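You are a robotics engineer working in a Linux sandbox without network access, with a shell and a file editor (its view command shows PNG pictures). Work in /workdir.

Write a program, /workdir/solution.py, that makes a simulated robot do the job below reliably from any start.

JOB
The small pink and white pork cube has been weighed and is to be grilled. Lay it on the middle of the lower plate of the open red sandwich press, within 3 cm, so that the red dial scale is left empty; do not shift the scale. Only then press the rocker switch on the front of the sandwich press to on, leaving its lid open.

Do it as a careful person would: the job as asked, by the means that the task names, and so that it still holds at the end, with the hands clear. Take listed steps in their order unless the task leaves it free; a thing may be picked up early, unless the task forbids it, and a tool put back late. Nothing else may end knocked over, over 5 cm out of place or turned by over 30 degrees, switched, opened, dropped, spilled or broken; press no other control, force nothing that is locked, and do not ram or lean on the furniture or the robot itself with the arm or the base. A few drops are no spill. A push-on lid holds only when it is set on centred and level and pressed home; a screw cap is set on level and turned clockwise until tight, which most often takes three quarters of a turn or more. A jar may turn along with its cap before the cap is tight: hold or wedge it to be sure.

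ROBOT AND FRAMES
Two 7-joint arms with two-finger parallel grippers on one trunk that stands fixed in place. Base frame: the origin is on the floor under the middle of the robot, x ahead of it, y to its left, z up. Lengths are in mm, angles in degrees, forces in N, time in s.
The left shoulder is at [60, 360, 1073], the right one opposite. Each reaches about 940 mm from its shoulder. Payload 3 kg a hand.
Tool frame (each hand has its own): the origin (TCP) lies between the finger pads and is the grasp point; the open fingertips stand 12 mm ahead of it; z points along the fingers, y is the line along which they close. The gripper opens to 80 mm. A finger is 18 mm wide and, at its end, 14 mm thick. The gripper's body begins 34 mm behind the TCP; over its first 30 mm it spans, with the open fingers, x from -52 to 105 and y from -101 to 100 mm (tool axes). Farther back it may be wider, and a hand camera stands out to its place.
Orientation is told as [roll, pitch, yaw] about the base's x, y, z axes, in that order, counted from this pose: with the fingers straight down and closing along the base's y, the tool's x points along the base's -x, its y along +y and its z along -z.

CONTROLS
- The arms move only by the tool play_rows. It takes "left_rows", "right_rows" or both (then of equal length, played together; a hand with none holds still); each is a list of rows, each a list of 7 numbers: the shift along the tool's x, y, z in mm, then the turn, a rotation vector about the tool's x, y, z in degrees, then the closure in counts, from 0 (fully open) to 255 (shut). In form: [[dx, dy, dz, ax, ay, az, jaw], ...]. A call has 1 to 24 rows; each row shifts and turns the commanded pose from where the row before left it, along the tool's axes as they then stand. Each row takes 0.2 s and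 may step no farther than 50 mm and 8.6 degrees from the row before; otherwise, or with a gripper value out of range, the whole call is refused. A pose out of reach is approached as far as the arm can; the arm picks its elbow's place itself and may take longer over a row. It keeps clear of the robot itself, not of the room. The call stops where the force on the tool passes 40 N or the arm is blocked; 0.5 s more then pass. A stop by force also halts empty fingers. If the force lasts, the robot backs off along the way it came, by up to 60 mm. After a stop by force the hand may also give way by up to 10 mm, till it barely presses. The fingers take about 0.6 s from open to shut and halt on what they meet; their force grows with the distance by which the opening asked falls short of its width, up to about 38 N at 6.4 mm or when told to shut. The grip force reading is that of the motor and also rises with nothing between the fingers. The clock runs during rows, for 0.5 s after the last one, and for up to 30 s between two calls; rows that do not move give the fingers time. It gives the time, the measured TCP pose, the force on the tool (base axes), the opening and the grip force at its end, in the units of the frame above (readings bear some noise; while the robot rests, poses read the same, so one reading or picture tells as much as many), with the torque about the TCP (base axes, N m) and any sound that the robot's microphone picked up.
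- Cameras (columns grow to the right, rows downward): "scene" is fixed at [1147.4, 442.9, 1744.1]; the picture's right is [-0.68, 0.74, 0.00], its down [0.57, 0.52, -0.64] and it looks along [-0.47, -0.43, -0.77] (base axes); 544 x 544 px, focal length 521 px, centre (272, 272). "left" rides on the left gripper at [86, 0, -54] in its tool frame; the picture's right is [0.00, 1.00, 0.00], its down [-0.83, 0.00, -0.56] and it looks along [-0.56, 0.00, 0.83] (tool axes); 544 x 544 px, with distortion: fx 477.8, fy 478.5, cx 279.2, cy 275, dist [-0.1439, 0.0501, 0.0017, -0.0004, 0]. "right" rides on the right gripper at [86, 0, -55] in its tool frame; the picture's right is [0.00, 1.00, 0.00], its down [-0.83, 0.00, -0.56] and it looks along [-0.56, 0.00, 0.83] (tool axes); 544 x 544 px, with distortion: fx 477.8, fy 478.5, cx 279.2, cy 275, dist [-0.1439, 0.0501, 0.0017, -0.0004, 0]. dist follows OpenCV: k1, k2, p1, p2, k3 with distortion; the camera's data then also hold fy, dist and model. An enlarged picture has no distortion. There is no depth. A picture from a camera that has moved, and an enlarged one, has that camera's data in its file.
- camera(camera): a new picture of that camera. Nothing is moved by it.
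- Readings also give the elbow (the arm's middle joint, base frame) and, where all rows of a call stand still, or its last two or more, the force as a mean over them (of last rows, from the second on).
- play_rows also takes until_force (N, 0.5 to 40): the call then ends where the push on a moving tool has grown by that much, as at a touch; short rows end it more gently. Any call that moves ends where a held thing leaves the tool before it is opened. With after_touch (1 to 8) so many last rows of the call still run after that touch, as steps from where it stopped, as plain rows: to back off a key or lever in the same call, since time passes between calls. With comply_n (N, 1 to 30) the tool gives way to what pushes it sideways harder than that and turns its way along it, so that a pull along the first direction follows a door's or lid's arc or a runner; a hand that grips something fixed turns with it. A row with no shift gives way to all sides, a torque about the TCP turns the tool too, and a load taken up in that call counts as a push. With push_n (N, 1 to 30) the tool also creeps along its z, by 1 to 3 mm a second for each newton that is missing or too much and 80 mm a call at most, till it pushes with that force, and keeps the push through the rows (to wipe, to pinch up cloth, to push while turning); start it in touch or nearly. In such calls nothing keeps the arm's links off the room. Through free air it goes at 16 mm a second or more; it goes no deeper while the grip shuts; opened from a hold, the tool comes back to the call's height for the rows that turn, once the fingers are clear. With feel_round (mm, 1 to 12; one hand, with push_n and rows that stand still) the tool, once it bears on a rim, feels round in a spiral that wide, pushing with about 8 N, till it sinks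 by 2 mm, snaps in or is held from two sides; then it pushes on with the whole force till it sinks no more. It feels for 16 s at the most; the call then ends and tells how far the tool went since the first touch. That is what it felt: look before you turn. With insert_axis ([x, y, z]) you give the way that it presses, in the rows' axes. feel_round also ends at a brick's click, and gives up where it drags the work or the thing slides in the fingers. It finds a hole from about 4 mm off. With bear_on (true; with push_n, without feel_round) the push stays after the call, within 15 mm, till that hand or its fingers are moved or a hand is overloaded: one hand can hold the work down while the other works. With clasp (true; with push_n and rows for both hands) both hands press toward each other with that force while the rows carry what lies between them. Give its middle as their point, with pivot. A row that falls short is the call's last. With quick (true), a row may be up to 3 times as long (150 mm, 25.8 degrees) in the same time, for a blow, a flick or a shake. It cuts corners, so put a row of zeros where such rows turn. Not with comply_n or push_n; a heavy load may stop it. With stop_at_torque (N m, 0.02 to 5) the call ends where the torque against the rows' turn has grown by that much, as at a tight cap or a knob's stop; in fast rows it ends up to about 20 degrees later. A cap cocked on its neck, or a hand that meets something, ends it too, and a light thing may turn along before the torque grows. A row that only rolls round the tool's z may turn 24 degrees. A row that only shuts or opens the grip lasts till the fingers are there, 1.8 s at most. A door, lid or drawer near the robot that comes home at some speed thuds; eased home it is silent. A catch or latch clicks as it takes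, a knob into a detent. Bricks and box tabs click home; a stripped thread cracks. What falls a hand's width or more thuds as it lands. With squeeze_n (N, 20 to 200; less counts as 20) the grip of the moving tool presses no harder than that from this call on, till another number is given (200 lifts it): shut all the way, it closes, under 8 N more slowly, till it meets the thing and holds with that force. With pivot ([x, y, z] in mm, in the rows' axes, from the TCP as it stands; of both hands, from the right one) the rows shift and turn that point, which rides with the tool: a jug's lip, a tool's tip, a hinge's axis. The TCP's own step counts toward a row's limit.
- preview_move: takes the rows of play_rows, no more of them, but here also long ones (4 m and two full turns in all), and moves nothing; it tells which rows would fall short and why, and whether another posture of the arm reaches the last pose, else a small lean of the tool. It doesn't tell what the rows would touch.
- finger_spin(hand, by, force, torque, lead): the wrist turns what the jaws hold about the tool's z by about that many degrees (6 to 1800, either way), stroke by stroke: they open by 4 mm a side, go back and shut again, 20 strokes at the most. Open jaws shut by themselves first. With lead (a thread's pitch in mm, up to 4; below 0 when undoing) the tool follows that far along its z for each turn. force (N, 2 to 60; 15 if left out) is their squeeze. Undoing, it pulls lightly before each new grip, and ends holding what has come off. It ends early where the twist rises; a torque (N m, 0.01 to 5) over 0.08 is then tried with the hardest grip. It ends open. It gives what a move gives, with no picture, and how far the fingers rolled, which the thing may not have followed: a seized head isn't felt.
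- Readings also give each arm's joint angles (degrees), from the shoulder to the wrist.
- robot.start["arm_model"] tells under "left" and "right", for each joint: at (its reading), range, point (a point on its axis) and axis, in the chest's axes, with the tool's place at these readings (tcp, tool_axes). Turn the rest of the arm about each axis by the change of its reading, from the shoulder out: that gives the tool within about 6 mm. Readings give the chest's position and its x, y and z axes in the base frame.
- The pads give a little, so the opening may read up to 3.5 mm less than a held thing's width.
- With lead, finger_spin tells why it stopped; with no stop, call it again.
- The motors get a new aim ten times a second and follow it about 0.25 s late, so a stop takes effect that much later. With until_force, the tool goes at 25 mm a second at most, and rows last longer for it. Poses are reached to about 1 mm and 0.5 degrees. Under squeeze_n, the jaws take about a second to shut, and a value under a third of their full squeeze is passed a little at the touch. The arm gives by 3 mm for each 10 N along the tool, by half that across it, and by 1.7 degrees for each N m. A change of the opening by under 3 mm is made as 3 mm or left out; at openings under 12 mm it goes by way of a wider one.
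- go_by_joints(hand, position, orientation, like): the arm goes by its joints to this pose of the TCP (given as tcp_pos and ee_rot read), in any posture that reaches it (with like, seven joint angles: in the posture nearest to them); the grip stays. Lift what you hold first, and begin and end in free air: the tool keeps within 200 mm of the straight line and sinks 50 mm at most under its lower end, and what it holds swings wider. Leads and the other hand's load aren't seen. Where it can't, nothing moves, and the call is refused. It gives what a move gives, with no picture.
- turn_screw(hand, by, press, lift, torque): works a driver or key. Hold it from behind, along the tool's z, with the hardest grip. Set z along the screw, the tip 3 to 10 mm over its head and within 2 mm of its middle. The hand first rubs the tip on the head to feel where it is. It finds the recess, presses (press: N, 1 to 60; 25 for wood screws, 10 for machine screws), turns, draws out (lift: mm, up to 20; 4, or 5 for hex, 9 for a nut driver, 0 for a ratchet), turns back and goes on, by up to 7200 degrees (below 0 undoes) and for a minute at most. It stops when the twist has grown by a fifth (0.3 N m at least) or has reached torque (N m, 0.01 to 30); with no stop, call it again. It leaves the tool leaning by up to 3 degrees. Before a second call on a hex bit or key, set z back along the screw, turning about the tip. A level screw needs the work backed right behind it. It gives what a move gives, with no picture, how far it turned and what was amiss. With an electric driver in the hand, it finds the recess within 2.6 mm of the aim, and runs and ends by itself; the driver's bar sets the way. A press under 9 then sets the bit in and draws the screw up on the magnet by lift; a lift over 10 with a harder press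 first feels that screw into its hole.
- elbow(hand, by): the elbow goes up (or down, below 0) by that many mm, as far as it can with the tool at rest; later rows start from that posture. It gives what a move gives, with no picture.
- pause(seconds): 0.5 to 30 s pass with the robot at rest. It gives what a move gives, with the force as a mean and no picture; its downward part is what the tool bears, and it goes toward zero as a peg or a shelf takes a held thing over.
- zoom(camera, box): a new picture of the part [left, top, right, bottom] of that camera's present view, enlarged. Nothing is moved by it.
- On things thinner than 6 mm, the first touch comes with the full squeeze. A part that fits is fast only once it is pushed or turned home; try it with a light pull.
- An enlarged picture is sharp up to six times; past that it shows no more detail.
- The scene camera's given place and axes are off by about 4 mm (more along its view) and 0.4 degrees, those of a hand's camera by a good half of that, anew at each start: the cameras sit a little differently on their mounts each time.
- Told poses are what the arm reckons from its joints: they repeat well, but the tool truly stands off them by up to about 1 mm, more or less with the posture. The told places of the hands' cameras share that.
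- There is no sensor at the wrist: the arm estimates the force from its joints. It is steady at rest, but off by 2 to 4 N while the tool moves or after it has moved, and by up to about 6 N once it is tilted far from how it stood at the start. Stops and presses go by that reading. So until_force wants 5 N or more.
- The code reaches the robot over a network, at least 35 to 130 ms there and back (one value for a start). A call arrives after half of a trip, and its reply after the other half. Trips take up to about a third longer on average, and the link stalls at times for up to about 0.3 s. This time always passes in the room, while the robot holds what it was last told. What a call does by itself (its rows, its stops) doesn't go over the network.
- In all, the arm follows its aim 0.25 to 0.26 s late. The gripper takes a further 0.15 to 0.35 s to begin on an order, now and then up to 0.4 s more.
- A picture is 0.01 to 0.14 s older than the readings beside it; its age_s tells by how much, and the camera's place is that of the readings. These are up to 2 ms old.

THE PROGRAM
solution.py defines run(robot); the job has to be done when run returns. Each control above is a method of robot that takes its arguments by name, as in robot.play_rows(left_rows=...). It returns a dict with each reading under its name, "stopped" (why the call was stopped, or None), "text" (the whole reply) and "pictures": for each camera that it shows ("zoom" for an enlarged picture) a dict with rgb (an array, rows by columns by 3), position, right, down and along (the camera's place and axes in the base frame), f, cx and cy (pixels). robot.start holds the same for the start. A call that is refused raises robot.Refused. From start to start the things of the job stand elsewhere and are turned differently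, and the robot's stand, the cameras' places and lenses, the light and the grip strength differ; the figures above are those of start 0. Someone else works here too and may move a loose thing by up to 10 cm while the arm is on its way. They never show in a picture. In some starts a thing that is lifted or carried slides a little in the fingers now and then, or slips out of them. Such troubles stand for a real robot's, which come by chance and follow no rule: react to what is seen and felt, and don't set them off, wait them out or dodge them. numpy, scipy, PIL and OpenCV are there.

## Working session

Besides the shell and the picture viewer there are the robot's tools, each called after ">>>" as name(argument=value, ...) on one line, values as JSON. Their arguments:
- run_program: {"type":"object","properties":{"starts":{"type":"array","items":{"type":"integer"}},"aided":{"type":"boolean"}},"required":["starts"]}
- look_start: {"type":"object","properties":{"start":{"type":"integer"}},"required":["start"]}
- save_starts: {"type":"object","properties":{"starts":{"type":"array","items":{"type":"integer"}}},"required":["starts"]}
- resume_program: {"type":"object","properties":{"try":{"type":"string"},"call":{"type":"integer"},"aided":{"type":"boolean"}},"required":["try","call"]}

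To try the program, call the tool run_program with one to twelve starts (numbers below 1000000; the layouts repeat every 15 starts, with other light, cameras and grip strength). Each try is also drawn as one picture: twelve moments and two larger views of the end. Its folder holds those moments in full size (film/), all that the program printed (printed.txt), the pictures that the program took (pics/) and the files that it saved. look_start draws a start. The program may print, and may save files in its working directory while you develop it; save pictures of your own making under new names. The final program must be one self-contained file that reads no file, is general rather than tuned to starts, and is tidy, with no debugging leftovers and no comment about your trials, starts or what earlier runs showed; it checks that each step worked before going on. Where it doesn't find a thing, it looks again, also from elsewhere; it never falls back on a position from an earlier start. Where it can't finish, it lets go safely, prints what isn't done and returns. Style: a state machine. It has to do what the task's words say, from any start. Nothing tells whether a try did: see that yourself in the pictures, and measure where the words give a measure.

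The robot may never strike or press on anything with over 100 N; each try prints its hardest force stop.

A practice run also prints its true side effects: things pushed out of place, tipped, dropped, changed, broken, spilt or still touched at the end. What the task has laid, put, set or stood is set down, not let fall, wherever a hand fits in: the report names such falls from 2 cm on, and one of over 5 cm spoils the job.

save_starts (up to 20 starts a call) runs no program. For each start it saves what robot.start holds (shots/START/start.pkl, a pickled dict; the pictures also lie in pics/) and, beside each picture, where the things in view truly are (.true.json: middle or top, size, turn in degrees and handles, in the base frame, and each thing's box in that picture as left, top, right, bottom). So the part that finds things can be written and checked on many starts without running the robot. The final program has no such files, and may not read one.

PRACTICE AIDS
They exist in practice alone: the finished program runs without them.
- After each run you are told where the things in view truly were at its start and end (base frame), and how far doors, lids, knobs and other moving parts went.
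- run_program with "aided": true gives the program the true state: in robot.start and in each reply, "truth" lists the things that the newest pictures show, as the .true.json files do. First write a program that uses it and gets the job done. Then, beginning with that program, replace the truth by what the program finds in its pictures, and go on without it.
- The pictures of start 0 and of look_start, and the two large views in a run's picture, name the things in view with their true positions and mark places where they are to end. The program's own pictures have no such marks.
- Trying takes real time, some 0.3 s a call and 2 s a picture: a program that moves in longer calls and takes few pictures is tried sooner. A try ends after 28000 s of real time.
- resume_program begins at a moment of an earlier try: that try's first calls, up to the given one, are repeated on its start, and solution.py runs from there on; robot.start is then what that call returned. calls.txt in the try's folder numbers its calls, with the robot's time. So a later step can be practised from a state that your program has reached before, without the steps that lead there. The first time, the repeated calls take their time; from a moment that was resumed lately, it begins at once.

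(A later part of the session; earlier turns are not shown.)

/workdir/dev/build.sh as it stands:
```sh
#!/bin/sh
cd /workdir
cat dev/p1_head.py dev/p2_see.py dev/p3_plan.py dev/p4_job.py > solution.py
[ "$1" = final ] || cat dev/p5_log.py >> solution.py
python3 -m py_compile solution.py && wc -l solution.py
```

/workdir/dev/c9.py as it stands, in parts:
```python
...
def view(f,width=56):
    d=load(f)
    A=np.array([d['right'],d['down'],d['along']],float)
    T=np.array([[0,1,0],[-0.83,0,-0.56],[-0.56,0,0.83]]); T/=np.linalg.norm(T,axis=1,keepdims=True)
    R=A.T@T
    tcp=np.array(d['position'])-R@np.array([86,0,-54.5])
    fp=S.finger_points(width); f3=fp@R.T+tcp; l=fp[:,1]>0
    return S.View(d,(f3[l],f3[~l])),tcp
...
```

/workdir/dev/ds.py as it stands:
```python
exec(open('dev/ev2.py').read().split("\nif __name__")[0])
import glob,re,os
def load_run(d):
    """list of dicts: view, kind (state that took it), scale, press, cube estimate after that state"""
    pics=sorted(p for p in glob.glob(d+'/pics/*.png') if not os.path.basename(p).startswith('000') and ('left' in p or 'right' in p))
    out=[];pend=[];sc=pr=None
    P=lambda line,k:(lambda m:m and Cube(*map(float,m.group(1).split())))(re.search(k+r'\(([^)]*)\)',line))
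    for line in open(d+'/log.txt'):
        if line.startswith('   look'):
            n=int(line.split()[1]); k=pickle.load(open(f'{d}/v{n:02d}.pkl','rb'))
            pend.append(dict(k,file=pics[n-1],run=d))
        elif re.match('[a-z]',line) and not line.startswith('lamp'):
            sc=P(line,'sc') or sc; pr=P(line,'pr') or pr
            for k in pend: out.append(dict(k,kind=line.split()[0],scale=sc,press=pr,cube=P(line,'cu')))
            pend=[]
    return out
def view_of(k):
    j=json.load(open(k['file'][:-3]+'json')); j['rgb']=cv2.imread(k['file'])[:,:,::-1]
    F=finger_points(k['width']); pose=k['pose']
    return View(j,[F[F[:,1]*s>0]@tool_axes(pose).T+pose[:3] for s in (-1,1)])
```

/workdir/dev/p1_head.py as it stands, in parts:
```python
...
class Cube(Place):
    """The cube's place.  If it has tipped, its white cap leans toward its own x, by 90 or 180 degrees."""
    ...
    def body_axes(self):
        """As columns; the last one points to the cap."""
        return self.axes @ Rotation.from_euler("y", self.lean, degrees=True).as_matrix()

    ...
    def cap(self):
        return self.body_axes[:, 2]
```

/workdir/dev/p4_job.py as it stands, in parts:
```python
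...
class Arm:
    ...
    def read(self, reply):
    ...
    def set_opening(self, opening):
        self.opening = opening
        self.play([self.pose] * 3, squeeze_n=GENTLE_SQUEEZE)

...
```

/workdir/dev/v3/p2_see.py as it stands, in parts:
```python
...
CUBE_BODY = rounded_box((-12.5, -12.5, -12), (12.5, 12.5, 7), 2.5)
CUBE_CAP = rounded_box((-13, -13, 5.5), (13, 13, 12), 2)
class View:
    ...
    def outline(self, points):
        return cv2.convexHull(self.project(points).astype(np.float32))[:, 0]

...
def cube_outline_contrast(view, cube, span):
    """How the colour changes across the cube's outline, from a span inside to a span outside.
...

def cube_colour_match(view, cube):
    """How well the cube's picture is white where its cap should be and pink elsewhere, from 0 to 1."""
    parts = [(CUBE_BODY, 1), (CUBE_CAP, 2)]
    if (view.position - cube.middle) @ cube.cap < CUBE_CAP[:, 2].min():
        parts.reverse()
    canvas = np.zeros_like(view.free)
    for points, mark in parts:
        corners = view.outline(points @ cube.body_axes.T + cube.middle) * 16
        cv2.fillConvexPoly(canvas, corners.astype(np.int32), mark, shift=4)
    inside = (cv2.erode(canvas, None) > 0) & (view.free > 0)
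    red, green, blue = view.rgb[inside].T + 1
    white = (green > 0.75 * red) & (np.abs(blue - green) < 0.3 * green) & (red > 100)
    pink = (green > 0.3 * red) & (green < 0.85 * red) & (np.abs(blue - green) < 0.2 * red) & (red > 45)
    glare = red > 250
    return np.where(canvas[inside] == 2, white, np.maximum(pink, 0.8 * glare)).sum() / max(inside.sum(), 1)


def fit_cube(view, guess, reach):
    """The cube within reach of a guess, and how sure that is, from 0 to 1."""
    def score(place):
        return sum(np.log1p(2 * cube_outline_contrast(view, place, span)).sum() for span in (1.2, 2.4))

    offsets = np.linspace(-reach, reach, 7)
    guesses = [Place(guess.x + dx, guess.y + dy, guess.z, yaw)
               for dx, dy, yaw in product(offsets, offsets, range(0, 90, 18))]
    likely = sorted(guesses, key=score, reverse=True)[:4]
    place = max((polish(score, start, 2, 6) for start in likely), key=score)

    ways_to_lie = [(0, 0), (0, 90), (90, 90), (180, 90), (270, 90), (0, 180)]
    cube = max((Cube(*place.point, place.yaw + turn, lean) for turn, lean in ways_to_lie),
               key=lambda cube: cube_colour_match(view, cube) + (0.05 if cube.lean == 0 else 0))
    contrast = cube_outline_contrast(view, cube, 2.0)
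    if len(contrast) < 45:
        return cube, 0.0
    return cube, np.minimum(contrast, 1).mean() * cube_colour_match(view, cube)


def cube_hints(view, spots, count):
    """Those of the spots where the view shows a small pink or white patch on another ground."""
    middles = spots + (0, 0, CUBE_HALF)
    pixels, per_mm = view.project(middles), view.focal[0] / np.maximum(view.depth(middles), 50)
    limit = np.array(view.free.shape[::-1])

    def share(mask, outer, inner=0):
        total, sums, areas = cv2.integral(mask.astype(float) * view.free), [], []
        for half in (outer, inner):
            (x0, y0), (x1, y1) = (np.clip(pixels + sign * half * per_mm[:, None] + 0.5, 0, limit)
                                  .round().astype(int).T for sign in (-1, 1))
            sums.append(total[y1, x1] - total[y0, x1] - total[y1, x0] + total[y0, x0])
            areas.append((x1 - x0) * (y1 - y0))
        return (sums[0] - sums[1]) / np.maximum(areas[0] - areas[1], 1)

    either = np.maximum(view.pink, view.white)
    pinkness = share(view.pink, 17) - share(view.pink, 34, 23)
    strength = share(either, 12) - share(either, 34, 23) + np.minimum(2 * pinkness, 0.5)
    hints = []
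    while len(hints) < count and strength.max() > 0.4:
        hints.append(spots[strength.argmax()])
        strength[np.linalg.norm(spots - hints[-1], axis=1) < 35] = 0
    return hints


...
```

```bash
cd /workdir && cat dev/p4_job.py; cat dev/p5_log.py; cat dev/p6_drop.py dev/p6_tip.py
```

```text
# ---------------------------------------------------------------------------------- moving

class Trouble(Exception):
    """A step didn't go as it should."""


class Arm:
    """One arm with its hand and camera, as last read."""

    MAX_ROWS = 24

    def __init__(self, robot, hand):
        self.robot, self.hand = robot, hand
        self.model = ArmModel(hand, robot.start)
        self.pose = np.zeros(6)
        self.read(robot.start)
        self.opening = self.width

    def read(self, reply):
        roll, pitch, yaw = reply[f"{self.hand}_ee_rot"]
        yaw = self.pose[5] + wrap(yaw - self.pose[5])       # the wrist turns past 180 degrees
        self.pose = np.array([*reply[f"{self.hand}_tcp_pos"], roll, pitch, yaw], float)
        self.joints = np.array(reply[f"{self.hand}_joint angles"], float)
        self.width = reply[f"{self.hand}_grip_width"]
        self.force = np.array(reply[f"{self.hand}_wrist_force"], float)
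        self.stopped = reply["stopped"]
        self.clicked = "click" in reply["text"]

    @property
    def posture(self):
        return Posture(self.model, self.pose, self.joints)

    @property
    def holds_cube(self):
        return self.opening == 0 and 17 < self.width < 42

    def play(self, poses, **options):
        """Play one row from each pose to the next."""
        jaw = round(255 * (1 - min(self.opening / FULL_OPENING, 1)))
        rows = []
        for start, goal in zip(poses, poses[1:]):
            into_tool = tool_axes(start).T
            turn = Rotation.from_matrix(into_tool @ tool_axes(goal)).as_rotvec(degrees=True)
            rows.append([*(into_tool @ (goal - start)[:3]).tolist(), *turn.tolist(), jaw])
        self.read(self.robot.play_rows(**{f"{self.hand}_rows": rows}, **options))

    def set_opening(self, opening):
        self.opening = opening
        self.play([self.pose] * 3, squeeze_n=GENTLE_SQUEEZE)

    def slide(self, goal, mm, **options):
        """Go straight toward a pose, so many mm a row; False where the move was stopped."""
        while True:
            count = steps_between(self.pose, goal, mm, 6)
            self.play(np.linspace(self.pose, goal, count + 1)[:self.MAX_ROWS + 1], **options)
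            if self.stopped or count <= self.MAX_ROWS:
                return not self.stopped

    def move(self, goal, mm=30, within=4.0, **options):
        """Go straight to a pose, and see that the hand got there."""
        for _ in range(3):
            if steps_between(self.pose, goal, within, within / 2) == 1:
                return
            if not self.slide(goal, mm, **options):
                raise Trouble(f"the {self.hand} arm was stopped: {self.stopped}")
        if steps_between(self.pose, goal, 8, 4) > 1:
            raise Trouble(f"the {self.hand} arm fell short")

    def centre_elbow(self):
        """Undo, while the hand waits, the sideways drift of the elbow that adds up over many moves."""
        if np.abs(self.joints - WAITING_JOINTS).max() > 12:
            with suppress(self.robot.Refused):
                self.read(self.robot.go_by_joints(hand=self.hand, position=self.pose[:3].tolist(),
                                                  orientation=self.pose[3:].tolist(), like=WAITING_JOINTS))

    def look(self):
        picture = self.robot.camera(camera=self.hand)["pictures"][self.hand]
        fingers = finger_points(self.width) @ tool_axes(self.pose).T + self.pose[:3]
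        on_left = finger_points(self.width)[:, 1] > 0
        return View(picture, (fingers[on_left], fingers[~on_left]))


# ---------------------------------------------------------------------------------- the job

class Job:
    """The state machine.  Each state is a method that returns the next state, or None at the end."""

    MAX_TROUBLES = 12
    MAX_SAME_TROUBLE = 4
    MAX_APPROACHES = 24
    MAX_TIPPED_LAYS = 5     # after these, a tipped cube is taken as it lies

    def __init__(self, robot):
        self.robot = robot
        self.arms = {hand: Arm(robot, hand) for hand in HANDS}
        self.arm = self.arms["left"]        # the one at work
        self.scale = self.press = self.room = self.cube = None
        self.transfer = self.push = None
        self.blanks = []
        self.aimed_twice = self.laid_down = self.cube_placed = self.switched_on = False
        self.approaches = self.tipped_lays = 0

    def run(self):
        state, troubles = self.survey, Counter()
        while state is not None:
            try:
                state = state()
            except (Trouble, self.robot.Refused) as trouble:
                print(f"Trouble in '{state.__name__}': {trouble}.")
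                troubles[str(trouble)] += 1
                hopeless = (sum(troubles.values()) >= self.MAX_TROUBLES
                            or troubles[str(trouble)] >= self.MAX_SAME_TROUBLE)
                state = self.give_up if hopeless else self.recover

    # The states.

    def survey(self):
        """Find everything with the hands drawn back, and decide what is left to do."""
        self.park(HANDS)
        self.cube_placed = False
        self.locate()
        off_middle = np.linalg.norm(self.press.to_local(self.cube.point) - PLATE_MIDDLE)
        self.cube_placed = self.laid_down and off_middle < PLACED_WITHIN
        if not self.cube_placed:
            return self.approach_cube
        return self.finish if self.switched_on else self.approach_rocker

    def approach_cube(self):
        self.approaches += 1
        if self.approaches > self.MAX_APPROACHES:
            return self.give_up
        cube = self.cube if self.tipped_lays < self.MAX_TIPPED_LAYS else replace(self.cube, lean=0)
        self.transfer = plan_transfer(cube, self.scale, self.press, self.postures(), self.obstacles())
        if self.transfer is None:
            raise Trouble("no hand can take the cube from where it lies")
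        self.aimed_twice = False
        self.work_with(self.transfer.hand, self.transfer.opening)
        self.travel(self.arm, backed(self.transfer.pick, STAND_OFF))
        return self.aim_at_cube

    def aim_at_cube(self):
        """Look from close by, as the cube may have been moved, and correct the grip or plan anew."""
        planned, seen = self.cube, self.cube_near(self.cube.point, 60)
        if seen is None:
            self.blanks.append(planned)
            raise Trouble("the cube isn't where it was")
        shift, turn = seen.point - planned.point, wrap(seen.yaw - planned.yaw, 90)
        self.cube = seen
        self.transfer = self.transfer._replace(pick=self.transfer.pick + np.r_[shift, 0, 0, turn])
        if (np.linalg.norm(shift) > 25 or abs(turn) > 20 or seen.cap @ planned.cap < 0.7
                or not can_transfer(self.transfer, self.arm.posture, self.obstacles(), TIGHT_CLEARANCE - 3)):
            return self.approach_cube
        return self.grasp

    def grasp(self):
        arm, pick = self.arm, self.transfer.pick
        arm.move(backed(pick, STAND_OFF), mm=10)
        arm.move(backed(pick, STAND_OFF * 0.6), mm=10, within=1.5)
        arm.move(pick, mm=4, within=1.5, until_force=9)
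        if not self.aimed_twice and not self.cube_between_fingers():
            print("The cube isn't seen between the fingers; aiming again.")
            self.aimed_twice = True
            arm.move(backed(pick, STAND_OFF), mm=10)
            return self.aim_at_cube
        self.laid_down = False
        arm.set_opening(0)
        if not arm.holds_cube:
            raise Trouble("the fingers missed the cube")
        arm.move(raised(pick), mm=8)
        return self.carry

    def carry(self):
        arm, goal = self.arm, raised(self.transfer.place)
        corners = carrying_corners(arm.posture, goal, self.scale, self.press, self.room, self.obstacles())
        for corner in corners:
            arm.move(corner, mm=20)
        if corners:
            arm.move(goal, mm=20)
        self.travel(arm, goal, mm=20)
        if not arm.holds_cube:
            raise Trouble("the cube isn't in the fingers any more")
        return self.set_down

    def set_down(self):
        self.lay_down(self.transfer.place)
        seen = self.cube_near(self.transfer.spot, 30)
        tipped = seen is not None and seen.lean > 0
        self.laid_down = not tipped or self.tipped_lays >= self.MAX_TIPPED_LAYS
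        self.tipped_lays += tipped
        return self.survey

    def put_back(self):
        self.travel(self.arm, shifted(self.transfer.pick, (0, 0, 18)), mm=8)
        self.lay_down(self.transfer.pick)
        return self.survey

    def approach_rocker(self):
        self.push = plan_push(self.press, self.postures(), self.obstacles())
        if self.push is None:
            raise Trouble("no hand can get at the rocker")
        self.work_with(self.push.hand, FULL_OPENING)
        self.inspect_front()
        return self.press_rocker

    def press_rocker(self):
        """Push in small steps till it clicks or resists, and no farther, as the press slides easily."""
        arm, ready = self.arm, push_pose(self.push, self.press, ROCKER_GAP)
        self.travel(arm, ready, mm=5, until_force=15)
        arm.move(ready, mm=4, within=1.0)
        idle, firm_steps = arm.force, 0
        for gap in np.arange(ROCKER_GAP - 8, -ROCKER_STROKE, -2):
            arm.slide(push_pose(self.push, self.press, gap), mm=1.5, until_force=20)
            firm_steps += (idle - arm.force) @ self.press.axes[:, 0] > 6
            if arm.clicked or arm.stopped or firm_steps == 3:
                break
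        arm.move(ready, mm=5)
        self.switched_on = lamp_is_lit(self.inspect_front(), self.press)
        if not self.switched_on:
            raise Trouble("the pilot lamp stays dark")
        return self.survey

    def recover(self):
        """Let the fingers settle.  A cube still in hand goes on, or back if it is hardly lifted."""
        self.arm.set_opening(self.arm.opening)
        if self.arm.holds_cube:
            hardly_lifted = np.linalg.norm((self.arm.pose - self.transfer.pick)[:3]) < 50
            return self.put_back if hardly_lifted else self.carry
        if self.arm.opening == 0:
            self.arm.set_opening(self.transfer.opening)
        return self.survey

    def give_up(self):
        """Put the cube back if it is in hand, and draw the hands away."""
        if self.arm.holds_cube:
            with suppress(Trouble, self.robot.Refused):
                self.travel(self.arm, raised(self.transfer.pick), mm=20)
                self.lay_down(self.transfer.pick)
        with suppress(Trouble, self.robot.Refused):
            if self.arm.holds_cube:
                self.lay_down(np.r_[self.arm.pose[:2], COUNTER_Z + 20, self.arm.pose[3:]], feel_from=self.arm.pose)
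            self.park(HANDS)
        return self.finish

    def finish(self):
        if self.cube_placed and self.switched_on:
            print("Done: the cube lies on the middle of the plate and the press is on.")
        if not self.cube_placed:
            print("Not done: the cube isn't seen on the middle of the plate.")
        if not self.switched_on:
            print("Not done: the press isn't switched on.")
        return None

    # Looking.

    def locate(self):
        """Find the scale, the press and the cube, from the other lookouts too if need be."""
        views = [arm.look() for arm in self.arms.values()]
        spare = [(hand, LOOKOUTS[hand][i]) for i in (1, 2) for hand in HANDS]
        while not self.fit_all(views):
            if not spare:
                raise Trouble("the scale, the press or the cube can't be seen")
            hand, lookout = spare.pop(0)
            self.travel(self.arms[hand], make_pose(*lookout))
            views.append(self.arms[hand].look())
            self.park([hand])

    def fit_all(self, views):
        scale = fit_appliance(SCALE_SHAPE, views, counter_grid(45, range(0, 360, 45)))
        if scale is None:
            return False
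        press = fit_appliance(PRESS_SHAPE, [view.without(SCALE_SHAPE, scale) for view in views],
                              counter_grid(30, (-30, -10, 10, 30)))
        if press is None:
            return False
        self.scale, self.press, self.room = scale, press, self.room or press
        self.cube = find_cube_in_room(views, scale, press, self.room, self.blanks)
        return self.cube is not None

    def cube_near(self, point, reach):
        spots = patch(Place(*point, 0), (-reach, -reach), (reach, reach), point[2])
        return find_cube([(self.arm.look(), spots)])

    def cube_between_fingers(self):
        seen, sureness = fit_cube(self.arm.look(), self.cube, 4)
        return sureness > 0.6 and seen.distance(self.cube) < 9

    def inspect_front(self):
        """A view of the press's front from close by, by which its place is corrected."""
        self.travel(self.arm, push_pose(self.push, self.press, *ROCKER_VIEW))
        view = self.arm.look().without(SCALE_SHAPE, self.scale)
        press = fit_appliance(PRESS_SHAPE, [view], [self.press])
        if press is None or press.distance(self.press) > 20:
            raise Trouble("the press isn't where it was")
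        self.press = press
        return view

    # Moving.

    def postures(self):
        return {hand: arm.posture for hand, arm in self.arms.items()}

    def obstacles(self):
        return Obstacles([(self.scale, SCALE_BOXES), (self.press, PRESS_BOXES), (self.room, ROOM_BOXES)])

    def travel(self, arm, goal, mm=30, **options):
        """Go to a pose, round whatever is in the way.  The lookouts lie above it all."""
        corners = [goal]
        if self.room is not None:
            way = arm.model.route(arm.joints, arm.pose, goal, arm.width, self.obstacles())
            if way is None:
                raise Trouble(f"the {arm.hand} arm has no clear way")
            corners = way[0]
        for corner in corners:
            arm.move(corner, mm, **options)

    def park(self, hands):
        for hand in hands:
            self.travel(self.arms[hand], make_pose(*LOOKOUTS[hand][0]))
            self.arms[hand].centre_elbow()

    def work_with(self, hand, opening):
        self.park(set(HANDS) - {hand})
        self.arm = self.arms[hand]
        self.arm.set_opening(opening)

    def lay_down(self, pose, feel_from=None):
        """Lower the cube till it touches, which is sooner if it has slid in the fingers, and let go."""
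        arm = self.arm
        arm.move(shifted(pose, (0, 0, 18)) if feel_from is None else feel_from, mm=5, within=1.5)
        arm.slide(shifted(pose, (0, 0, -1)), mm=1, until_force=6)
        arm.set_opening(WIDE[1])
        arm.move(backed(arm.pose, STAND_OFF), mm=10)


def run(robot):
    Job(robot).run()


# DEV LOGGING
import time as _time, pickle as _pickle
def _f(p): return None if p is None else '(' + ' '.join('%.0f' % v for v in (vars(p).values() if isinstance(p, Place) else p)) + ')'
def _wrap_state(name):
    f = getattr(Job, name)
    def g(self):
        try:
            return f(self)
        finally:
            a = self.arm
            extra = ''
            if name == 'survey': extra = f'sc{_f(self.scale)} pr{_f(self.press)} cu{_f(self.cube)}'
            elif name == 'approach_cube': extra = f'{self.transfer and (self.transfer.hand, _f(self.transfer.pick), _f(self.transfer.place))}'
            elif name == 'aim_at_cube': extra = f'cu{_f(self.cube)}'
            elif name in ('approach_rocker', 'press_rocker'): extra = f'pr{_f(self.press)} on={self.switched_on}'
            elif a: extra = f'w={a.width}'
            _log.write(f'{name} {extra}\n'); _log.flush()
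    g.__name__ = name
    setattr(Job, name, g)
_log = open('log.txt', 'w')
for _n in 'survey approach_cube aim_at_cube grasp carry set_down put_back approach_rocker press_rocker recover give_up'.split(): _wrap_state(_n)
_read = Arm.read
def _read2(self, reply):
    _read(self, reply)
    _log.write(f"   t={reply['t']} {self.hand[0]} {np.round(self.pose,1).tolist()} q={np.round(self.joints).astype(int).tolist()} w={self.width} F={reply[self.hand+'_wrist_force']} {reply['stopped'] or ''} {[l for l in reply['text'].splitlines() if 'heard' in l] or ''}\n")
Arm.read = _read2
_look = Arm.look
_count = [0]
def _look2(self):
    v = _look(self); _count[0] += 1
    w = copy.copy(v); w.rgb = v.rgb.astype(np.float16); w.red = v.red.astype(np.float16)
    _pickle.dump({'pose': self.pose, 'width': self.width, 'hand': self.hand}, open(f'v{_count[0]:02d}.pkl', 'wb'))
    _log.write(f'   look {_count[0]} {self.hand}\n')
    return v
Arm.look = _look2
_fit_cube = fit_cube
def fit_cube(view, guess, reach):
    c, s = _fit_cube(view, guess, reach)
    if s > 0.45: _log.write(f'      cube {_f(c)} {s:.2f}\n')
    return c, s
_inspect = Job.inspect_front
def _inspect2(self):
    v = _inspect(self); lamp = self.press.to_base(LAMP_SPOT); per = v.focal[0] / v.depth(lamp); near = np.zeros_like(v.free)
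    cv2.circle(near, v.project(lamp).round().astype(int).tolist(), int(11 * per), 1, -1)
    m = v.rgb.min(axis=2)[near & v.free > 0]
    _log.write(f'lamp max {m.max():.0f} area {(m > 200).sum() / per ** 2:.1f}\n')
    return v
Job.inspect_front = _inspect2


# DEV TEST: let go at a random point of the first carry, past the pan
_carry = Job.carry
_dropped = [False]
def carry(self):
    arm, goal = self.arm, raised(self.transfer.place)
    if _dropped[0] or goal[2] > PAN_Z or arm.pose[2] < PAN_Z:
        return _carry(self)
    _dropped[0] = True
    rng = np.random.default_rng(int(abs(self.robot.start['left_tcp_pos'][0]) * 10))
    corners = carrying_corners(arm.posture, goal, self.scale, self.press, self.room, self.obstacles())
    corners = corners + [goal] if corners else arm.model.route(arm.joints, arm.pose, goal, arm.width, self.obstacles())[0]
    poses = [arm.pose]
    for c in corners:
        if steps_between(poses[-1], c, 4, 2) > 1:
            poses += list(np.linspace(poses[-1], c, steps_between(poses[-1], c, 20, 6) + 1)[1:])
    P = np.array(poses)[:, :3]
    ok = np.flatnonzero((np.abs(self.scale.to_local(P)[:, :2]) > (90, 75)).any(axis=1) & (np.abs(self.press.to_local(P)[:, :2]) > (90, 120)).any(axis=1))
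    k = int(rng.choice(ok)); print('TEST drop at', np.round(self.press.to_local(P[k])), np.round(self.scale.to_local(P[k]))[:2], len(ok), len(P))
    first = max(k - 6, 0)
    for a in range(0, first, 24): arm.play(poses[a:min(a + 24, first) + 1])
    rows = []; seq = poses[first:k + 3]
    for i, (a, b) in enumerate(zip(seq, seq[1:])):
        T = tool_axes(a).T
        rows.append([*(T @ (b - a)[:3]).tolist(), *Rotation.from_matrix(T @ tool_axes(b)).as_rotvec(degrees=True).tolist(), 255 if first + i < k - 1 else 110])
    arm.read(self.robot.play_rows(**{arm.hand + '_rows': rows}))
    arm.set_opening(56)
    self.park(HANDS)
    nxt = self.survey()
    print('TEST landed', np.round(self.press.to_local(self.cube.point)), np.round(self.scale.to_local(self.cube.point))[:2], self.cube.lean)
    return nxt
Job.carry = carry


# DEV TEST: after the first lay-down on the middle, roll the cube over on purpose and let the job right it
_survey = Job.survey
_tips = [0]
def survey(self):
    nxt = _survey(self)
    seed = int(abs(self.robot.start['left_tcp_pos'][0]) * 10)
    if self.cube_placed and _tips[0] == 0:
        _tips[0] = 1
        rng = np.random.default_rng(seed)
        want = rng.choice(['side', 'side', 'side', 'down'])
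        angle = rng.uniform(0, 2 * np.pi)
        print('TEST tipping', want, round(np.degrees(angle)))
        global awkwardness, WORK_SPOT
        keep, spot = awkwardness, WORK_SPOT
        for step in range(2):
            if want == 'side' or step == 0:
                awkwardness = lambda cap: 9 if round(cap[2]) else (1 - cap[0] * np.cos(angle) - cap[1] * np.sin(angle) if want == 'side' else 1 - cap[0])
            else:
                awkwardness = lambda cap: {1: 9, 0: 5, -1: 0}[round(cap[2])]
            cube = replace(self.cube, lean=self.cube.lean or 1e-6)
            self.transfer = plan_transfer(cube, self.scale, self.press, self.postures(), self.obstacles())
            self.work_with(self.transfer.hand, self.transfer.opening)
            self.travel(self.arm, backed(self.transfer.pick, STAND_OFF))
            self.aim_at_cube(); self.grasp(); self.carry(); self.set_down(); nxt = _survey(self)
            print('TEST now', _f(self.cube))
        awkwardness = keep; self.tipped_lays = 0
    return nxt
Job.survey = survey
```

```bash
cd /workdir && ls -lt dev | head -12; cat dev/ev11.py; cat dev/c18.py; nproc
```

```text
total 45220
-rw-r--r-- 1 agent agent   829397 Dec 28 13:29 lean_sc.pkl
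-rw-r--r-- 1 agent agent     1644 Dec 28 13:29 c18.py
-rw-r--r-- 1 agent agent 19544974 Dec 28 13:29 lean0.pkl
-rw-r--r-- 1 agent agent 18894229 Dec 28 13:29 lean1.pkl
-rw-r--r-- 1 agent agent     1956 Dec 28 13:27 c17.py
-rw-r--r-- 1 agent agent     6640 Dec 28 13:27 p1_head.py
-rw-r--r-- 1 agent agent    14701 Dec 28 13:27 p4_job.py
-rw-r--r-- 1 agent agent    17873 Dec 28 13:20 p3_plan.py
-rw-r--r-- 1 agent agent     1793 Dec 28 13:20 c16.py
-rw-r--r-- 1 agent agent   133372 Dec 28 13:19 v.jpg
-rw-r--r-- 1 agent agent     1324 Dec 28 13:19 c15.py
exec(open('dev/ev4.py').read().split("\nif __name__")[0])
np.set_printoptions(suppress=True,precision=0,linewidth=200)
rng=np.random.default_rng(int(sys.argv[1]))
def ext(yaw): a=np.radians(yaw); return 13*(abs(np.cos(a))+abs(np.sin(a)))
for s in range(int(sys.argv[2]),15,2):
    cube,press,scale,P,obs=setup(s)
    for gap in (0,3,12,25):
        y=rng.uniform(0,360); g=ext(y)+gap
        v=rng.uniform(-130,40); p=press.to_base([-115-g-9*(-131<v<-89),v,0])
        c=Cube(*p,press.yaw+y,rng.choice([0,90,90,180])); t0=time.time()
        T=plan_transfer(c,scale,press,P,obs)
        sh=T and np.linalg.norm(T.pick[:2]-c.point[:2])
        print(s,gap,press.to_local(p)[:2],f'y{wrap(y,90):.0f} l{c.lean}',T and f"{T.hand[0]}{T.opening} t{-T.pick[4]:.0f} Y{T.pick[5]:.0f} s{wrap(T.pick[5]-c.yaw,90):.0f} shift{sh:.0f} -> {press.to_local(T.spot)} {'HIDDEN' if out_of_sight(c,T.pick,obs) else ''}",f'{time.time()-t0:.0f}s',flush=True)
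import pickle,numpy as np,collections,os
D=sum((pickle.load(open(f'dev/lean{i}.pkl','rb')) for i in (0,1)),[])
def old(rgb,cap):
    r,g,b=rgb.astype(float).T+1
    w=(g>.75*r)&(abs(b-g)<.3*g)&(r>100); p=(g>.3*r)&(g<.85*r)&(abs(b-g)<.2*r)&(r>45)
    return np.where(cap,w,np.maximum(p,.8*(r>250))).sum()/max(len(cap),1)
def soft(mid,w):
    def f(rgb,cap):
        r,g,b=rgb.astype(float).T+1
        x=np.clip((g/r-mid)/w,-1,1); return np.where(cap,x,-x).mean()/2 if len(cap) else 0
    return f
def rel(mid,w,k):
    def f(rgb,cap):
        r,g,b=rgb.astype(float).T+1
        if not len(cap): return 0
        q=g/r; m=mid+k*np.clip((r-150)/100,-1,1)
        x=np.clip((q-m)/w,-1,1); return np.where(cap,x,-x).mean()/2
    return f
M={'old':old,**{f's{m}/{w}':soft(m,w) for m in (.7,.74,.78) for w in (.06,.12)},**{f'r{m}/{k}':rel(m,.08,k) for m in (.7,.74) for k in (.04,.08)}}
for d in D: d['sc']={n:np.array([f(*p) for p in d['px']]) for n,f in M.items()}
G=collections.defaultdict(list)
for d in D: G[d['run'],d['period']].append(d)
bias=np.array([1,0,0,0,0,0])
for g in G.values():
    tot=sum(d['sc']['old']+d['sc']['s0.74/0.12']+.1*bias for d in g); lab=0 if g[0]['first'] else tot.argmax()
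    for d in g: d['lab']=lab; d['n']=len(g)
U=[d for d in D if d['n']>=2 or d['first']]
print(len(U),collections.Counter(d['lab'] for d in U))
for n in M:
    for b in (.05,):
        E=collections.Counter((d['kind'][:3],'up' if d['lab']==0 else 'tip') for d in U if (d['sc'][n]+b*bias).argmax()!=d['lab'])
        print(n,b,sum(E.values()),dict(E))
pickle.dump([{k:v for k,v in d.items() if k!='px'} for d in U],open('dev/lean_sc.pkl','wb'))
2
```

```bash
cd /workdir && cat dev/ev6.py dev/ev9.py dev/lib.py; ls runs | tail -30
```

```text
exec(open('dev/ev4.py').read().split("\nif __name__")[0])
np.set_printoptions(suppress=True,precision=0,linewidth=200)
rng=np.random.default_rng(int(sys.argv[1]))
def short(T,press,cube): return T and f"{T.hand[0]}{T.opening} h{T.pick[2]-cube.z:.0f} t{-T.pick[4]:.0f} s{wrap(T.pick[5]-cube.yaw,90):.0f} {press.to_local(T.place[:3])[:2]}"
for s in range(int(sys.argv[2]),15,2):
    cube,press,scale,P,obs=setup(s); out=[]
    for k in range(5):
        off=np.zeros(2) if k==0 else np.clip(rng.normal(size=2)*60,(-78,-63),(78,63))
        c=Cube(*scale.to_base([*off,201]),cube.yaw+(0 if k<3 else rng.uniform(-20,20)))
        t0=time.time(); T=plan_transfer(c,scale,press,P,obs)
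        out.append(f"{off} {time.time()-t0:.0f}s {short(T,press,c)}".replace('.',''))
    print(s,' | '.join(out),flush=True)
exec(open('dev/ev4.py').read().split("\nif __name__")[0])
np.set_printoptions(suppress=True,precision=0,linewidth=200)
rng=np.random.default_rng(int(sys.argv[1]))
def after(c,T):
    R=tool_axes(T.place)@tool_axes(T.pick).T; cap=R@c.cap; mid=T.place[:3]+R@(c.middle-T.pick[:3])
    z=min((COUNTER_Z,PLATE_Z,PAN_Z),key=lambda z:abs(z+15-mid[2]))
    k=round(cap[2]); yaw=np.degrees(np.arctan2(cap[1],cap[0])) if k==0 else c.yaw+T.place[5]-T.pick[5]
    return Cube(mid[0],mid[1],z,yaw,{1:0,0:90,-1:180}[k])
for s in range(int(sys.argv[2]),15,2):
    cube,press,scale,P,obs=setup(s)
    for where in ('counter','plate'):
        p=press.to_base([rng.uniform(-230,-150),rng.uniform(-250,0),0]) if where=='counter' else press.to_base([rng.uniform(-85,60),rng.uniform(-120,60),58])
        c=Cube(*p,rng.uniform(0,360),rng.choice([90,90,90,180])); out=f'{s} {where} {press.to_local(p)[:2]} y{c.yaw:.0f} l{c.lean}: '; t0=time.time()
        for n in range(6):
            T=plan_transfer(c,scale,press,P,obs)
            if T is None: out+='NONE'; break
            c=after(c,T); out+=f'{T.hand[0]} t{-T.pick[4]:.0f}>{-T.place[4]:.0f} y{T.pick[5]:.0f}>{T.place[5]:.0f} (l{c.lean}) | '
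            if c.lean==0 and np.linalg.norm(press.to_local(c.point)[:2])<18: break
        print(out,f'{time.time()-t0:.0f}s',flush=True)
import numpy as np, cv2, pickle
from scipy.spatial.transform import Rotation as Rot
R0=np.diag([-1.,1,-1])
def rpy2R(r): return Rot.from_euler('xyz',r,degrees=True).as_matrix()@R0
def R2rpy(R): return Rot.from_matrix(R@R0).as_euler('xyz',degrees=True)
def ori(yaw,tilt,roll=0):
    return Rot.from_euler('z',yaw,degrees=True).as_matrix()@Rot.from_euler('y',-tilt,degrees=True).as_matrix()@Rot.from_euler('x',roll,degrees=True).as_matrix()@R0
class B:
    def __init__(s,robot):
        s.r=robot; s.last=robot.start; s.jaw={'left':0,'right':0}; s.n=0
    def pose(s,h): return np.array(s.last[h+'_tcp_pos'],float),rpy2R(s.last[h+'_ee_rot'])
    def rows(s,h,p,R,step=40,ang=8):
        p0,Ra=s.pose(h); p=np.array(p,float)
        rv=Rot.from_matrix(Ra.T@R).as_rotvec(degrees=True)
        n=max(1,int(np.ceil(max(np.linalg.norm(p-p0)/step,np.linalg.norm(rv)/ang))))
        out=[];Rc=Ra
        for i in range(n):
            out.append([*map(float,Rc.T@(p-p0)/n),*map(float,rv/n),s.jaw[h]])
            Rc=Rc@Rot.from_rotvec(rv/n,degrees=True).as_matrix()
        return out
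    def move(s,h,p,R,step=40,ang=8,**k):
        rows=s.rows(h,p,R,step,ang)
        for i in range(0,len(rows),24):
            s.last=s.r.play_rows(**{h+'_rows':rows[i:i+24]},**k)
            if s.last['stopped']: print('STOP',s.last['stopped']); break
        print('move',h,np.round(p,1),'->',s.last[h+'_tcp_pos'],s.last[h+'_ee_rot'],'F',s.last[h+'_wrist_force'],'q',s.last[h+'_joint angles'])
        return s.last
    def grip(s,h,c,n=1,**k):
        s.jaw[h]=int(c); s.last=s.r.play_rows(**{h+'_rows':[[0,0,0,0,0,0,int(c)]]*n},**k)
        print('grip',h,c,s.last[h+'_grip_width'],s.last[h+'_gripper_force'],s.last['stopped'])
        return s.last
    def snap(s,cam,name,box=None):
        r=s.r.camera(camera=cam) if box is None else s.r.zoom(camera=cam,box=box)
        pickle.dump({'pic':r['pictures'][cam if box is None else 'zoom'],'state':{k:v for k,v in s.last.items() if k!='pictures'}},open(name+'.pkl','wb'))
        return r
def thing(r,name):
    return next((t for t in r['truth'] if t['name']==name),None)
018_start151
018_start152
018_start153
018_start154
018_start155
018_start156
018_start157
018_start158
018_start159
018_start160
019_start135
019_start141
019_start142
019_start152
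019_start153
020_start0
020_start3
020_start7
021_start3
022_start3
023_start15
023_start16
023_start17
023_start19
023_start20
023_start21
023_start22
023_start23
024_start16
025_start16
```

```bash
cd /workdir && python3 - <<'EOF'
import re
p='dev/p2_see.py'; s=open(p).read()
old=s[s.index('def cube_colour_match'):s.index('def fit_cube')]
new='''def cube_pixels(view, cube):
    """The red, green and blue within the cube's picture, and which of these pixels should show its cap."""
    parts = [(CUBE_BODY, 1), (CUBE_CAP, 2)]
    if (view.position - cube.middle) @ cube.cap < CUBE_CAP[:, 2].min():
        parts.reverse()
    canvas = np.zeros_like(view.free)
    for points, mark in parts:
        corners = view.outline(points @ cube.body_axes.T + cube.middle) * 16
        cv2.fillConvexPoly(canvas, corners.astype(np.int32), mark, shift=4)
    inside = (cv2.erode(canvas, None) > 0) & (view.free > 0)
    return (*(view.rgb[inside].T + 1), canvas[inside] == 2)


def cube_colour_match(view, cube):
    """How well the cube's picture is white where its cap should be and pink elsewhere, from 0 to 1."""
    red, green, blue, on_cap = cube_pixels(view, cube)
    white = (green > 0.75 * red) & (np.abs(blue - green) < 0.3 * green) & (red > 100)
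    pink = (green > 0.3 * red) & (green < 0.85 * red) & (np.abs(blue - green) < 0.2 * red) & (red > 45)
    glare = red > 250
    return np.where(on_cap, white, np.maximum(pink, 0.8 * glare)).sum() / max(len(on_cap), 1)


def cap_match(view, cube):
    """How well the pale part of the cube's picture lies where its cap should be, from -1 to 1."""
    red, green, _, on_cap = cube_pixels(view, cube)
    divide = 0.74 + 0.08 * np.clip((red - 150) / 100, -1, 1)        # pink looks paler in bright light
    paleness = np.clip((green / red - divide) / 0.08, -1, 1)
    return np.where(on_cap, paleness, -paleness).sum() / max(len(on_cap), 1)


'''
s=s.replace(old,new)
old=s[s.index('    ways_to_lie = '):s.index('def cube_hints')]
new='''    ways_to_lie = [Cube(*place.point, place.yaw + turn, lean)
                   for turn, lean in ((0, 0), (0, 90), (90, 90), (180, 90), (270, 90), (0, 180))]
    cube = max(ways_to_lie, key=lambda way: cap_match(view, way) + (0.1 if way.lean == 0 else 0))
    contrast = cube_outline_contrast(view, cube, 2.0)
    if len(contrast) < 45:
        return cube, 0.0
    return cube, np.minimum(contrast, 1).mean() * max(cube_colour_match(view, way) for way in ways_to_lie)


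'''
s=s.replace(old,new); open(p,'w').write(s)

p='dev/p4_job.py'; s=open(p).read()
s=s.replace('''    MAX_TIPPED_LAYS = 5     # after these, a tipped cube is taken as it lies
''','''    MAX_TIPPED_LAYS = 5     # after these, a tipped cube is taken as it lies
    MAX_CAP_DOUBTS = 2      # after these, views that differ on where the cap is don't hold up the grip
''')
s=s.replace("self.approaches = self.tipped_lays = 0","self.approaches = self.tipped_lays = self.cap_doubts = 0")
s=s.replace('''        if (np.linalg.norm(shift) > 25 or abs(turn) > 20 or seen.cap @ planned.cap < 0.7
                or not''','''        if seen.cap @ planned.cap < 0.7 and self.cap_doubts < self.MAX_CAP_DOUBTS:
            self.cap_doubts += 1
            return self.approach_cube
        if (np.linalg.norm(shift) > 25 or abs(turn) > 20
                or not''')
s=s.replace('''        self.laid_down = False
        arm.set_opening(0)''','''        self.laid_down, self.cap_doubts = False, 0
        arm.set_opening(0)''')
open(p,'w').write(s)
EOF
sh dev/build.sh; cat dev/ev4.py | head -40; cat dev/ev3.py | head -60
```

```text
1183 solution.py
exec(open('dev/ev2.py').read().split("\nif __name__")[0])
PARK={'right':make_pose((390,-330,1260),15,18),'left':make_pose((390,290,1260),-33,18)}
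def setup(s):
    st=pickle.load(open(f'shots/{s}/start.pkl','rb')); cube,press,scale=truth(s)
    P={}
    for h in HANDS:
        m=ArmModel(h,st); p=np.r_[st[h+'_tcp_pos'],st[h+'_ee_rot']]
        P[h]=Posture(m,PARK[h],m.reach(np.array(st[h+'_joint angles']),p,PARK[h]))
    return cube,press,scale,P,Obstacles([(press,PRESS_BOXES),(scale,SCALE_BOXES),(press,ROOM_BOXES)])
if __name__=='__main__':
  np.set_printoptions(suppress=True,precision=0,linewidth=200)
  for s in range(15):
    cube,press,scale,P,obs=setup(s)
    t0=time.time(); T=plan_transfer(cube,press,P,obs)
    print(s,round(time.time()-t0,1),T and (T.hand,T.opening,T.pick,T.place,press.to_local(T.place[:3])))
    out=[]
    for p in push_options():
        pose=push_pose(p,press,0); m=P[p.hand].model; j=m.reach(P[p.hand].joints,P[p.hand].pose,pose)
        o2=Obstacles([(scale,SCALE_BOXES)])
        out.append(None if j is None else (int(m.hand_clearance(pose,p.opening,obs)),int(min(m.hand_clearance(pose,p.opening,o2),m.arm_clearance(j,obs))),int(strain(m,j))))
    print('    ',str(out).replace(' ',''))
exec(open("dev/tune.py").read().split("\nif __name__")[0])
for s,V,(cube,press,scale) in data:
    t0=time.time()
    sc=fit_appliance(SCALE_SHAPE,V,counter_grid(45,range(0,360,45)))
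    q1=RedFit(SCALE_SHAPE,V).tally(sc or scale)
    t1=time.time()
    res=[]
    for v in V:
        for h in cube_hints(v,resting_spots(sc,press,press),4):
            c,q=fit_cube(v,Place(*h,0),12); res.append((round(q,2),int(c.z),round(c.x-cube.x,1),round(c.y-cube.y,1),round(wrap(c.yaw-cube.yaw,90))))
    t2=time.time()
    for v in V:
        for pts,_,_ in SCALE_SHAPE: v.hide(sc.to_base(pts))
    pr=fit_appliance(PRESS_SHAPE,V,counter_grid(30,(-30,-10,10,30)))
    q2=RedFit(PRESS_SHAPE,V).tally(pr or press)
    d=lambda a,b:None if a is None else np.round([a.x-b.x,a.y-b.y,wrap(a.yaw-b.yaw)],1)
    print(s,d(sc,scale),round(q1[0]/q1[1],2),d(pr,press),round(q2[0]/q2[1],2),np.round([t1-t0,t2-t1,time.time()-t2],1),str(res).replace('np.float64','').replace(' ',''))
```

```bash
cd /workdir && cat dev/c17.py; cat dev/ev10.py; cat runs/023_start20/printed.txt | head -30
```

```text
exec(open('dev/ds.py').read())
WAYS=[(0, 0), (0, 90), (90, 90), (180, 90), (270, 90), (0, 180)]
def pix(view,cube):
    parts = [(CUBE_BODY, 1), (CUBE_CAP, 2)]
    if (view.position - cube.middle) @ cube.cap < CUBE_CAP[:, 2].min(): parts.reverse()
    canvas = np.zeros_like(view.free)
    for points, mark in parts:
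        cv2.fillConvexPoly(canvas, (view.outline(points @ cube.body_axes.T + cube.middle) * 16).astype(np.int32), mark, shift=4)
    inside = (cv2.erode(canvas, None) > 0) & (view.free > 0)
    rgb=view.rgb[inside]; cap=canvas[inside]==2; st=max(1,len(cap)//1500)
    return rgb[::st].astype(np.float16),cap[::st]
part=int(sys.argv[1]); out=[]
runs=sorted(sum((glob.glob('runs/'+a) for a in ('009*','01[0-6]*','02[23]*')),[]))[part::2]
for d in runs:
    try: L=load_run(d)
    except Exception: continue
    period=0; ref=None; first=True; count=0
    for k in L:
        if k['kind']=='grasp': period+=1; ref=None; first=False; count=0; continue
        if k['kind'] not in('survey','aim_at_cube') or k['cube'] is None: continue
        c=k['cube']
        if ref is not None and (c.distance(ref)>15 or abs(wrap(c.yaw-ref.yaw,90))>15): period+=1; ref=None; count=0
        if ref is None: ref=c
        if count>=7: continue
        v=view_of(k)
        if k['kind']=='survey':
            if c.z<PAN_Z: v=v.without(SCALE_SHAPE,k['scale'])
            if c.z<PLATE_Z: v=v.without(PRESS_SHAPE,k['press'])
            px=v.project(c.middle)
            if not (10<px[0]<534 and 10<px[1]<534) or not v.free[int(px[1]),int(px[0])]: continue
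            c,s=fit_cube(v,c,6)
            if s<0.7 or c.distance(k['cube'])>14: continue
        count+=1
        yaw=ref.yaw+wrap(c.yaw-ref.yaw,90)
        out.append(dict(run=d,period=period,first=first and '022' not in d,kind=k['kind'],file=k['file'],place=(c.x,c.y,c.z,yaw),px=[pix(v,Cube(*c.point,yaw+t,l)) for t,l in WAYS]))
pickle.dump(out,open(f'dev/lean{part}.pkl','wb')); print(len(out))
exec(open('dev/ev4.py').read().split("\nif __name__")[0])
np.set_printoptions(suppress=True,precision=0,linewidth=200)
rng=np.random.default_rng(int(sys.argv[1]))
ALL=list(GRIP_KINDS)
def ext(yaw): a=np.radians(yaw); return 13*(abs(np.cos(a))+abs(np.sin(a)))
for s in range(int(sys.argv[2]),15,2):
    cube,press,scale,P,obs=setup(s)
    solid=Obstacles([(scale,SCALE_BOXES[:1]),(press,PRESS_BOXES[:1])]); solid.halves=solid.halves-Obstacles.DOUBT
    for where in ('front','front','side','scale','scale'):
        for _ in range(100):
            y=rng.uniform(0,360); g=ext(y)+rng.uniform(0,6)
            if where=='front':
                v=rng.uniform(-150,40); p=press.to_base([-115-g-9*(-131<v<-89),v,0]); yaw=press.yaw+y
            elif where=='side': p=press.to_base([rng.uniform(-115,-20),-150-g,0]); yaw=press.yaw+y
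            else:
                k=rng.integers(4); t=rng.uniform(-1,1)
                p=scale.to_base([[80+g,t*65,0],[-80-g,t*65,0],[t*80,65+g,0],[t*80,-72-g,0]][k]); yaw=scale.yaw+y
                d=(p-scale.point)[:2]; 
                if d@np.array([-0.6,0.8])/np.linalg.norm(d)<0.4: continue
            if solid.distances(p[None]+(0,0,12))[0]>12.9 and press.to_local(p)[0]>-285: break
        c=Cube(*p,yaw,rng.choice([0,90,90,180])); t0=time.time()
        T=plan_transfer(c,scale,press,P,obs)
        sh=T and np.linalg.norm(T.pick[:2]-c.point[:2])
        print(s,where,press.to_local(p)[:2],scale.to_local(p)[:2],f'y{wrap(y,90):.0f} l{c.lean}',T and f"{T.hand[0]}{T.opening} t{-T.pick[4]:.0f} s{wrap(T.pick[5]-c.yaw,90):.0f} shift{sh:.0f} -> {press.to_local(T.spot)}",f'{time.time()-t0:.0f}s',flush=True)
TEST drop at [-123.  -61.  116.] [257. 159.] 21 32
TEST landed [-166.  -62.    0.] [226. 191.] 180
Not done: the cube isn't seen on the middle of the plate.
Not done: the press isn't switched on.
```

```bash
cd /workdir && (python3 dev/ev6.py 1 0 > dev/o0.txt 2>&1 & python3 dev/ev6.py 1 1 > dev/o1.txt 2>&1; wait); cat dev/o0.txt dev/o1.txt
```

```text
0 [0 0] 3s r56 h18 t28 s0 [ -70 -108] | [21 49] 4s r56 h18 t28 s0 [ -70 -108] | [ 20 -63] 3s r56 h18 t-40 s0 [ -70 -108] | [54 27] 3s r56 h18 t28 s0 [ -70 -108] | [35 22] 3s r56 h18 t20 s0 [ -70 -108]
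2 [0 0] 2s l56 h18 t-40 s0 [0 0] | [ 2 33] 2s l56 h18 t-48 s0 [0 0] | [-44 -10] 2s l56 h18 t20 s0 [0 0] | [-29  36] 2s l56 h18 t-40 s0 [0 0] | [-18 -47] 2s l56 h18 t20 s0 [0 0]
4 [0 0] 1s l56 h18 t-48 s0 [0 0] | [  0 -17] 1s l56 h18 t-48 s-0 [0 0] | [78 60] 7s r52 h28 t-48 s22 [ -63 -300] | [-78 -63] 4s r52 h27 t10 s0 [-115 -316] | [-25  13] 1s l56 h18 t-40 s0 [0 0]
6 [0 0] 2s l56 h18 t-30 s0 [0 0] | [-7 63] 5s r56 h18 t-48 s-0 [ -70 -108] | [-67 -23] 1s l56 h18 t-48 s0 [0 0] | [78 39] 4s r52 h26 t-0 s0 [-116 -281] | [-31 -63] 3s r52 h28 t28 s-0 [  -8 -267]
8 [0 0] 3s r56 h18 t28 s0 [ -70 -108] | [  7 -63] 3s r56 h18 t36 s0 [ -70 -108] | [-41  -4] 4s r56 h18 t28 s0 [ -70 -108] | [-57  -6] 1s l56 h18 t-48 s0 [0 0] | [  2 -30] 4s r56 h18 t36 s0 [ -70 -108]
10 [0 0] 1s l56 h18 t-30 s0 [0 0] | [53 19] 2s l56 h18 t-40 s0 [0 0] | [-49  44] 41s l46 h18 t-30 s-0 [0 0] | [-30  53] 1s l56 h18 t28 s0 [0 0] | [55 -1] 1s l56 h18 t-40 s-0 [0 0]
12 [0 0] 1s l56 h18 t-40 s0 [0 0] | [-19   3] 1s l56 h18 t-40 s0 [0 0] | [ 16 -59] 3s r56 h18 t20 s0 [-72 -55] | [-66  12] 8s r56 h18 t20 s-0 [-72 -55] | [14 46] 4s r56 h18 t-30 s0 [-72 -55]
14 [0 0] 1s l56 h18 t-40 s-0 [0 0] | [15 63] 1s l56 h18 t28 s0 [0 0] | [-18 -49] 2s r56 h18 t-30 s-0 [ -70 -108] | [45 15] 1s l56 h18 t-30 s0 [0 0] | [-21 -63] 6s r52 h28 t20 s0 [ -35 -265]
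1 [0 0] 2s l56 h18 t28 s0 [0 0] | [21 49] 2s l56 h18 t28 s0 [0 0] | [ 20 -63] 1s l56 h18 t-40 s0 [0 0] | [54 27] 2s l56 h18 t28 s0 [0 0] | [35 22] 2s l56 h18 t28 s0 [0 0]
3 [0 0] 15s r56 h18 t28 s0 [-72 -55] | [ 2 33] 3s r56 h18 t-48 s0 [ -70 -108] | [-44 -10] 1s l56 h18 t-30 s0 [0 0] | [-29  36] 1s l56 h18 t-48 s0 [0 0] | [-18 -47] 2s l56 h18 t28 s-0 [0 0]
5 [0 0] 2s l56 h18 t-30 s0 [0 0] | [  0 -17] 2s l56 h18 t-40 s-0 [0 0] | [78 60] 5s r52 h26 t-0 s0 [-172 -304] | [-78 -63] 5s r52 h26 t-0 s0 [-192 -410] | [-25  13] 2s l56 h18 t28 s-0 [0 0]
7 [0 0] 4s r56 h18 t20 s0 [ -70 -108] | [-7 63] 74s r56 h18 t-40 s0 [-200  -50] | [-67 -23] 1s l56 h18 t-40 s0 [0 0] | [78 39] 10s r52 h28 t-48 s0 [ -70 -108] | [-31 -63] 11s r52 h27 t10 s0 [ -57 -264]
9 [0 0] 1s l56 h18 t20 s0 [0 0] | [  7 -63] 6s r56 h18 t-48 s0 [ -70 -108] | [-41  -4] 2s l56 h17 t10 s0 [0 0] | [-57  -6] 1s l56 h17 t10 s0 [0 0] | [  2 -30] 1s l56 h18 t20 s-0 [0 0]
11 [0 0] 1s l56 h18 t20 s0 [0 0] | [53 19] 5s r56 h17 t10 s0 [ -70 -108] | [-49  44] 1s l46 h18 t20 s0 [0 0] | [-30  53] 1s l56 h18 t-48 s0 [0 0] | [55 -1] 5s r56 h17 t10 s0 [ -70 -108]
13 [0 0] 1s l56 h18 t28 s0 [0 0] | [-19   3] 1s l56 h18 t28 s0 [0 0] | [ 16 -59] 1s l56 h18 t20 s-0 [0 0] | [-66  12] 1s l56 h18 t-40 s0 [0 0] | [14 46] 1s l56 h18 t28 s-0 [0 0]
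```

```bash
cd /workdir && grep -n "cap_doubts\|cap_match\|cube_pixels" dev/p[1-4]*.py && sh dev/build.sh && cat dev/p6_drop.py >> solution.py && python3 -m py_compile solution.py && wc -l solution.py
```

```text
dev/p2_see.py:168:def cube_pixels(view, cube):
dev/p2_see.py:183:    red, green, blue, on_cap = cube_pixels(view, cube)
dev/p2_see.py:190:def cap_match(view, cube):
dev/p2_see.py:192:    red, green, _, on_cap = cube_pixels(view, cube)
dev/p2_see.py:211:    cube = max(ways_to_lie, key=lambda way: cap_match(view, way) + (0.1 if way.lean == 0 else 0))
dev/p4_job.py:104:        self.approaches = self.tipped_lays = self.cap_doubts = 0
dev/p4_job.py:153:        if seen.cap @ planned.cap < 0.7 and self.cap_doubts < self.MAX_CAP_DOUBTS:
dev/p4_job.py:154:            self.cap_doubts += 1
dev/p4_job.py:171:        self.laid_down, self.cap_doubts = False, 0
1183 solution.py
1216 solution.py
```

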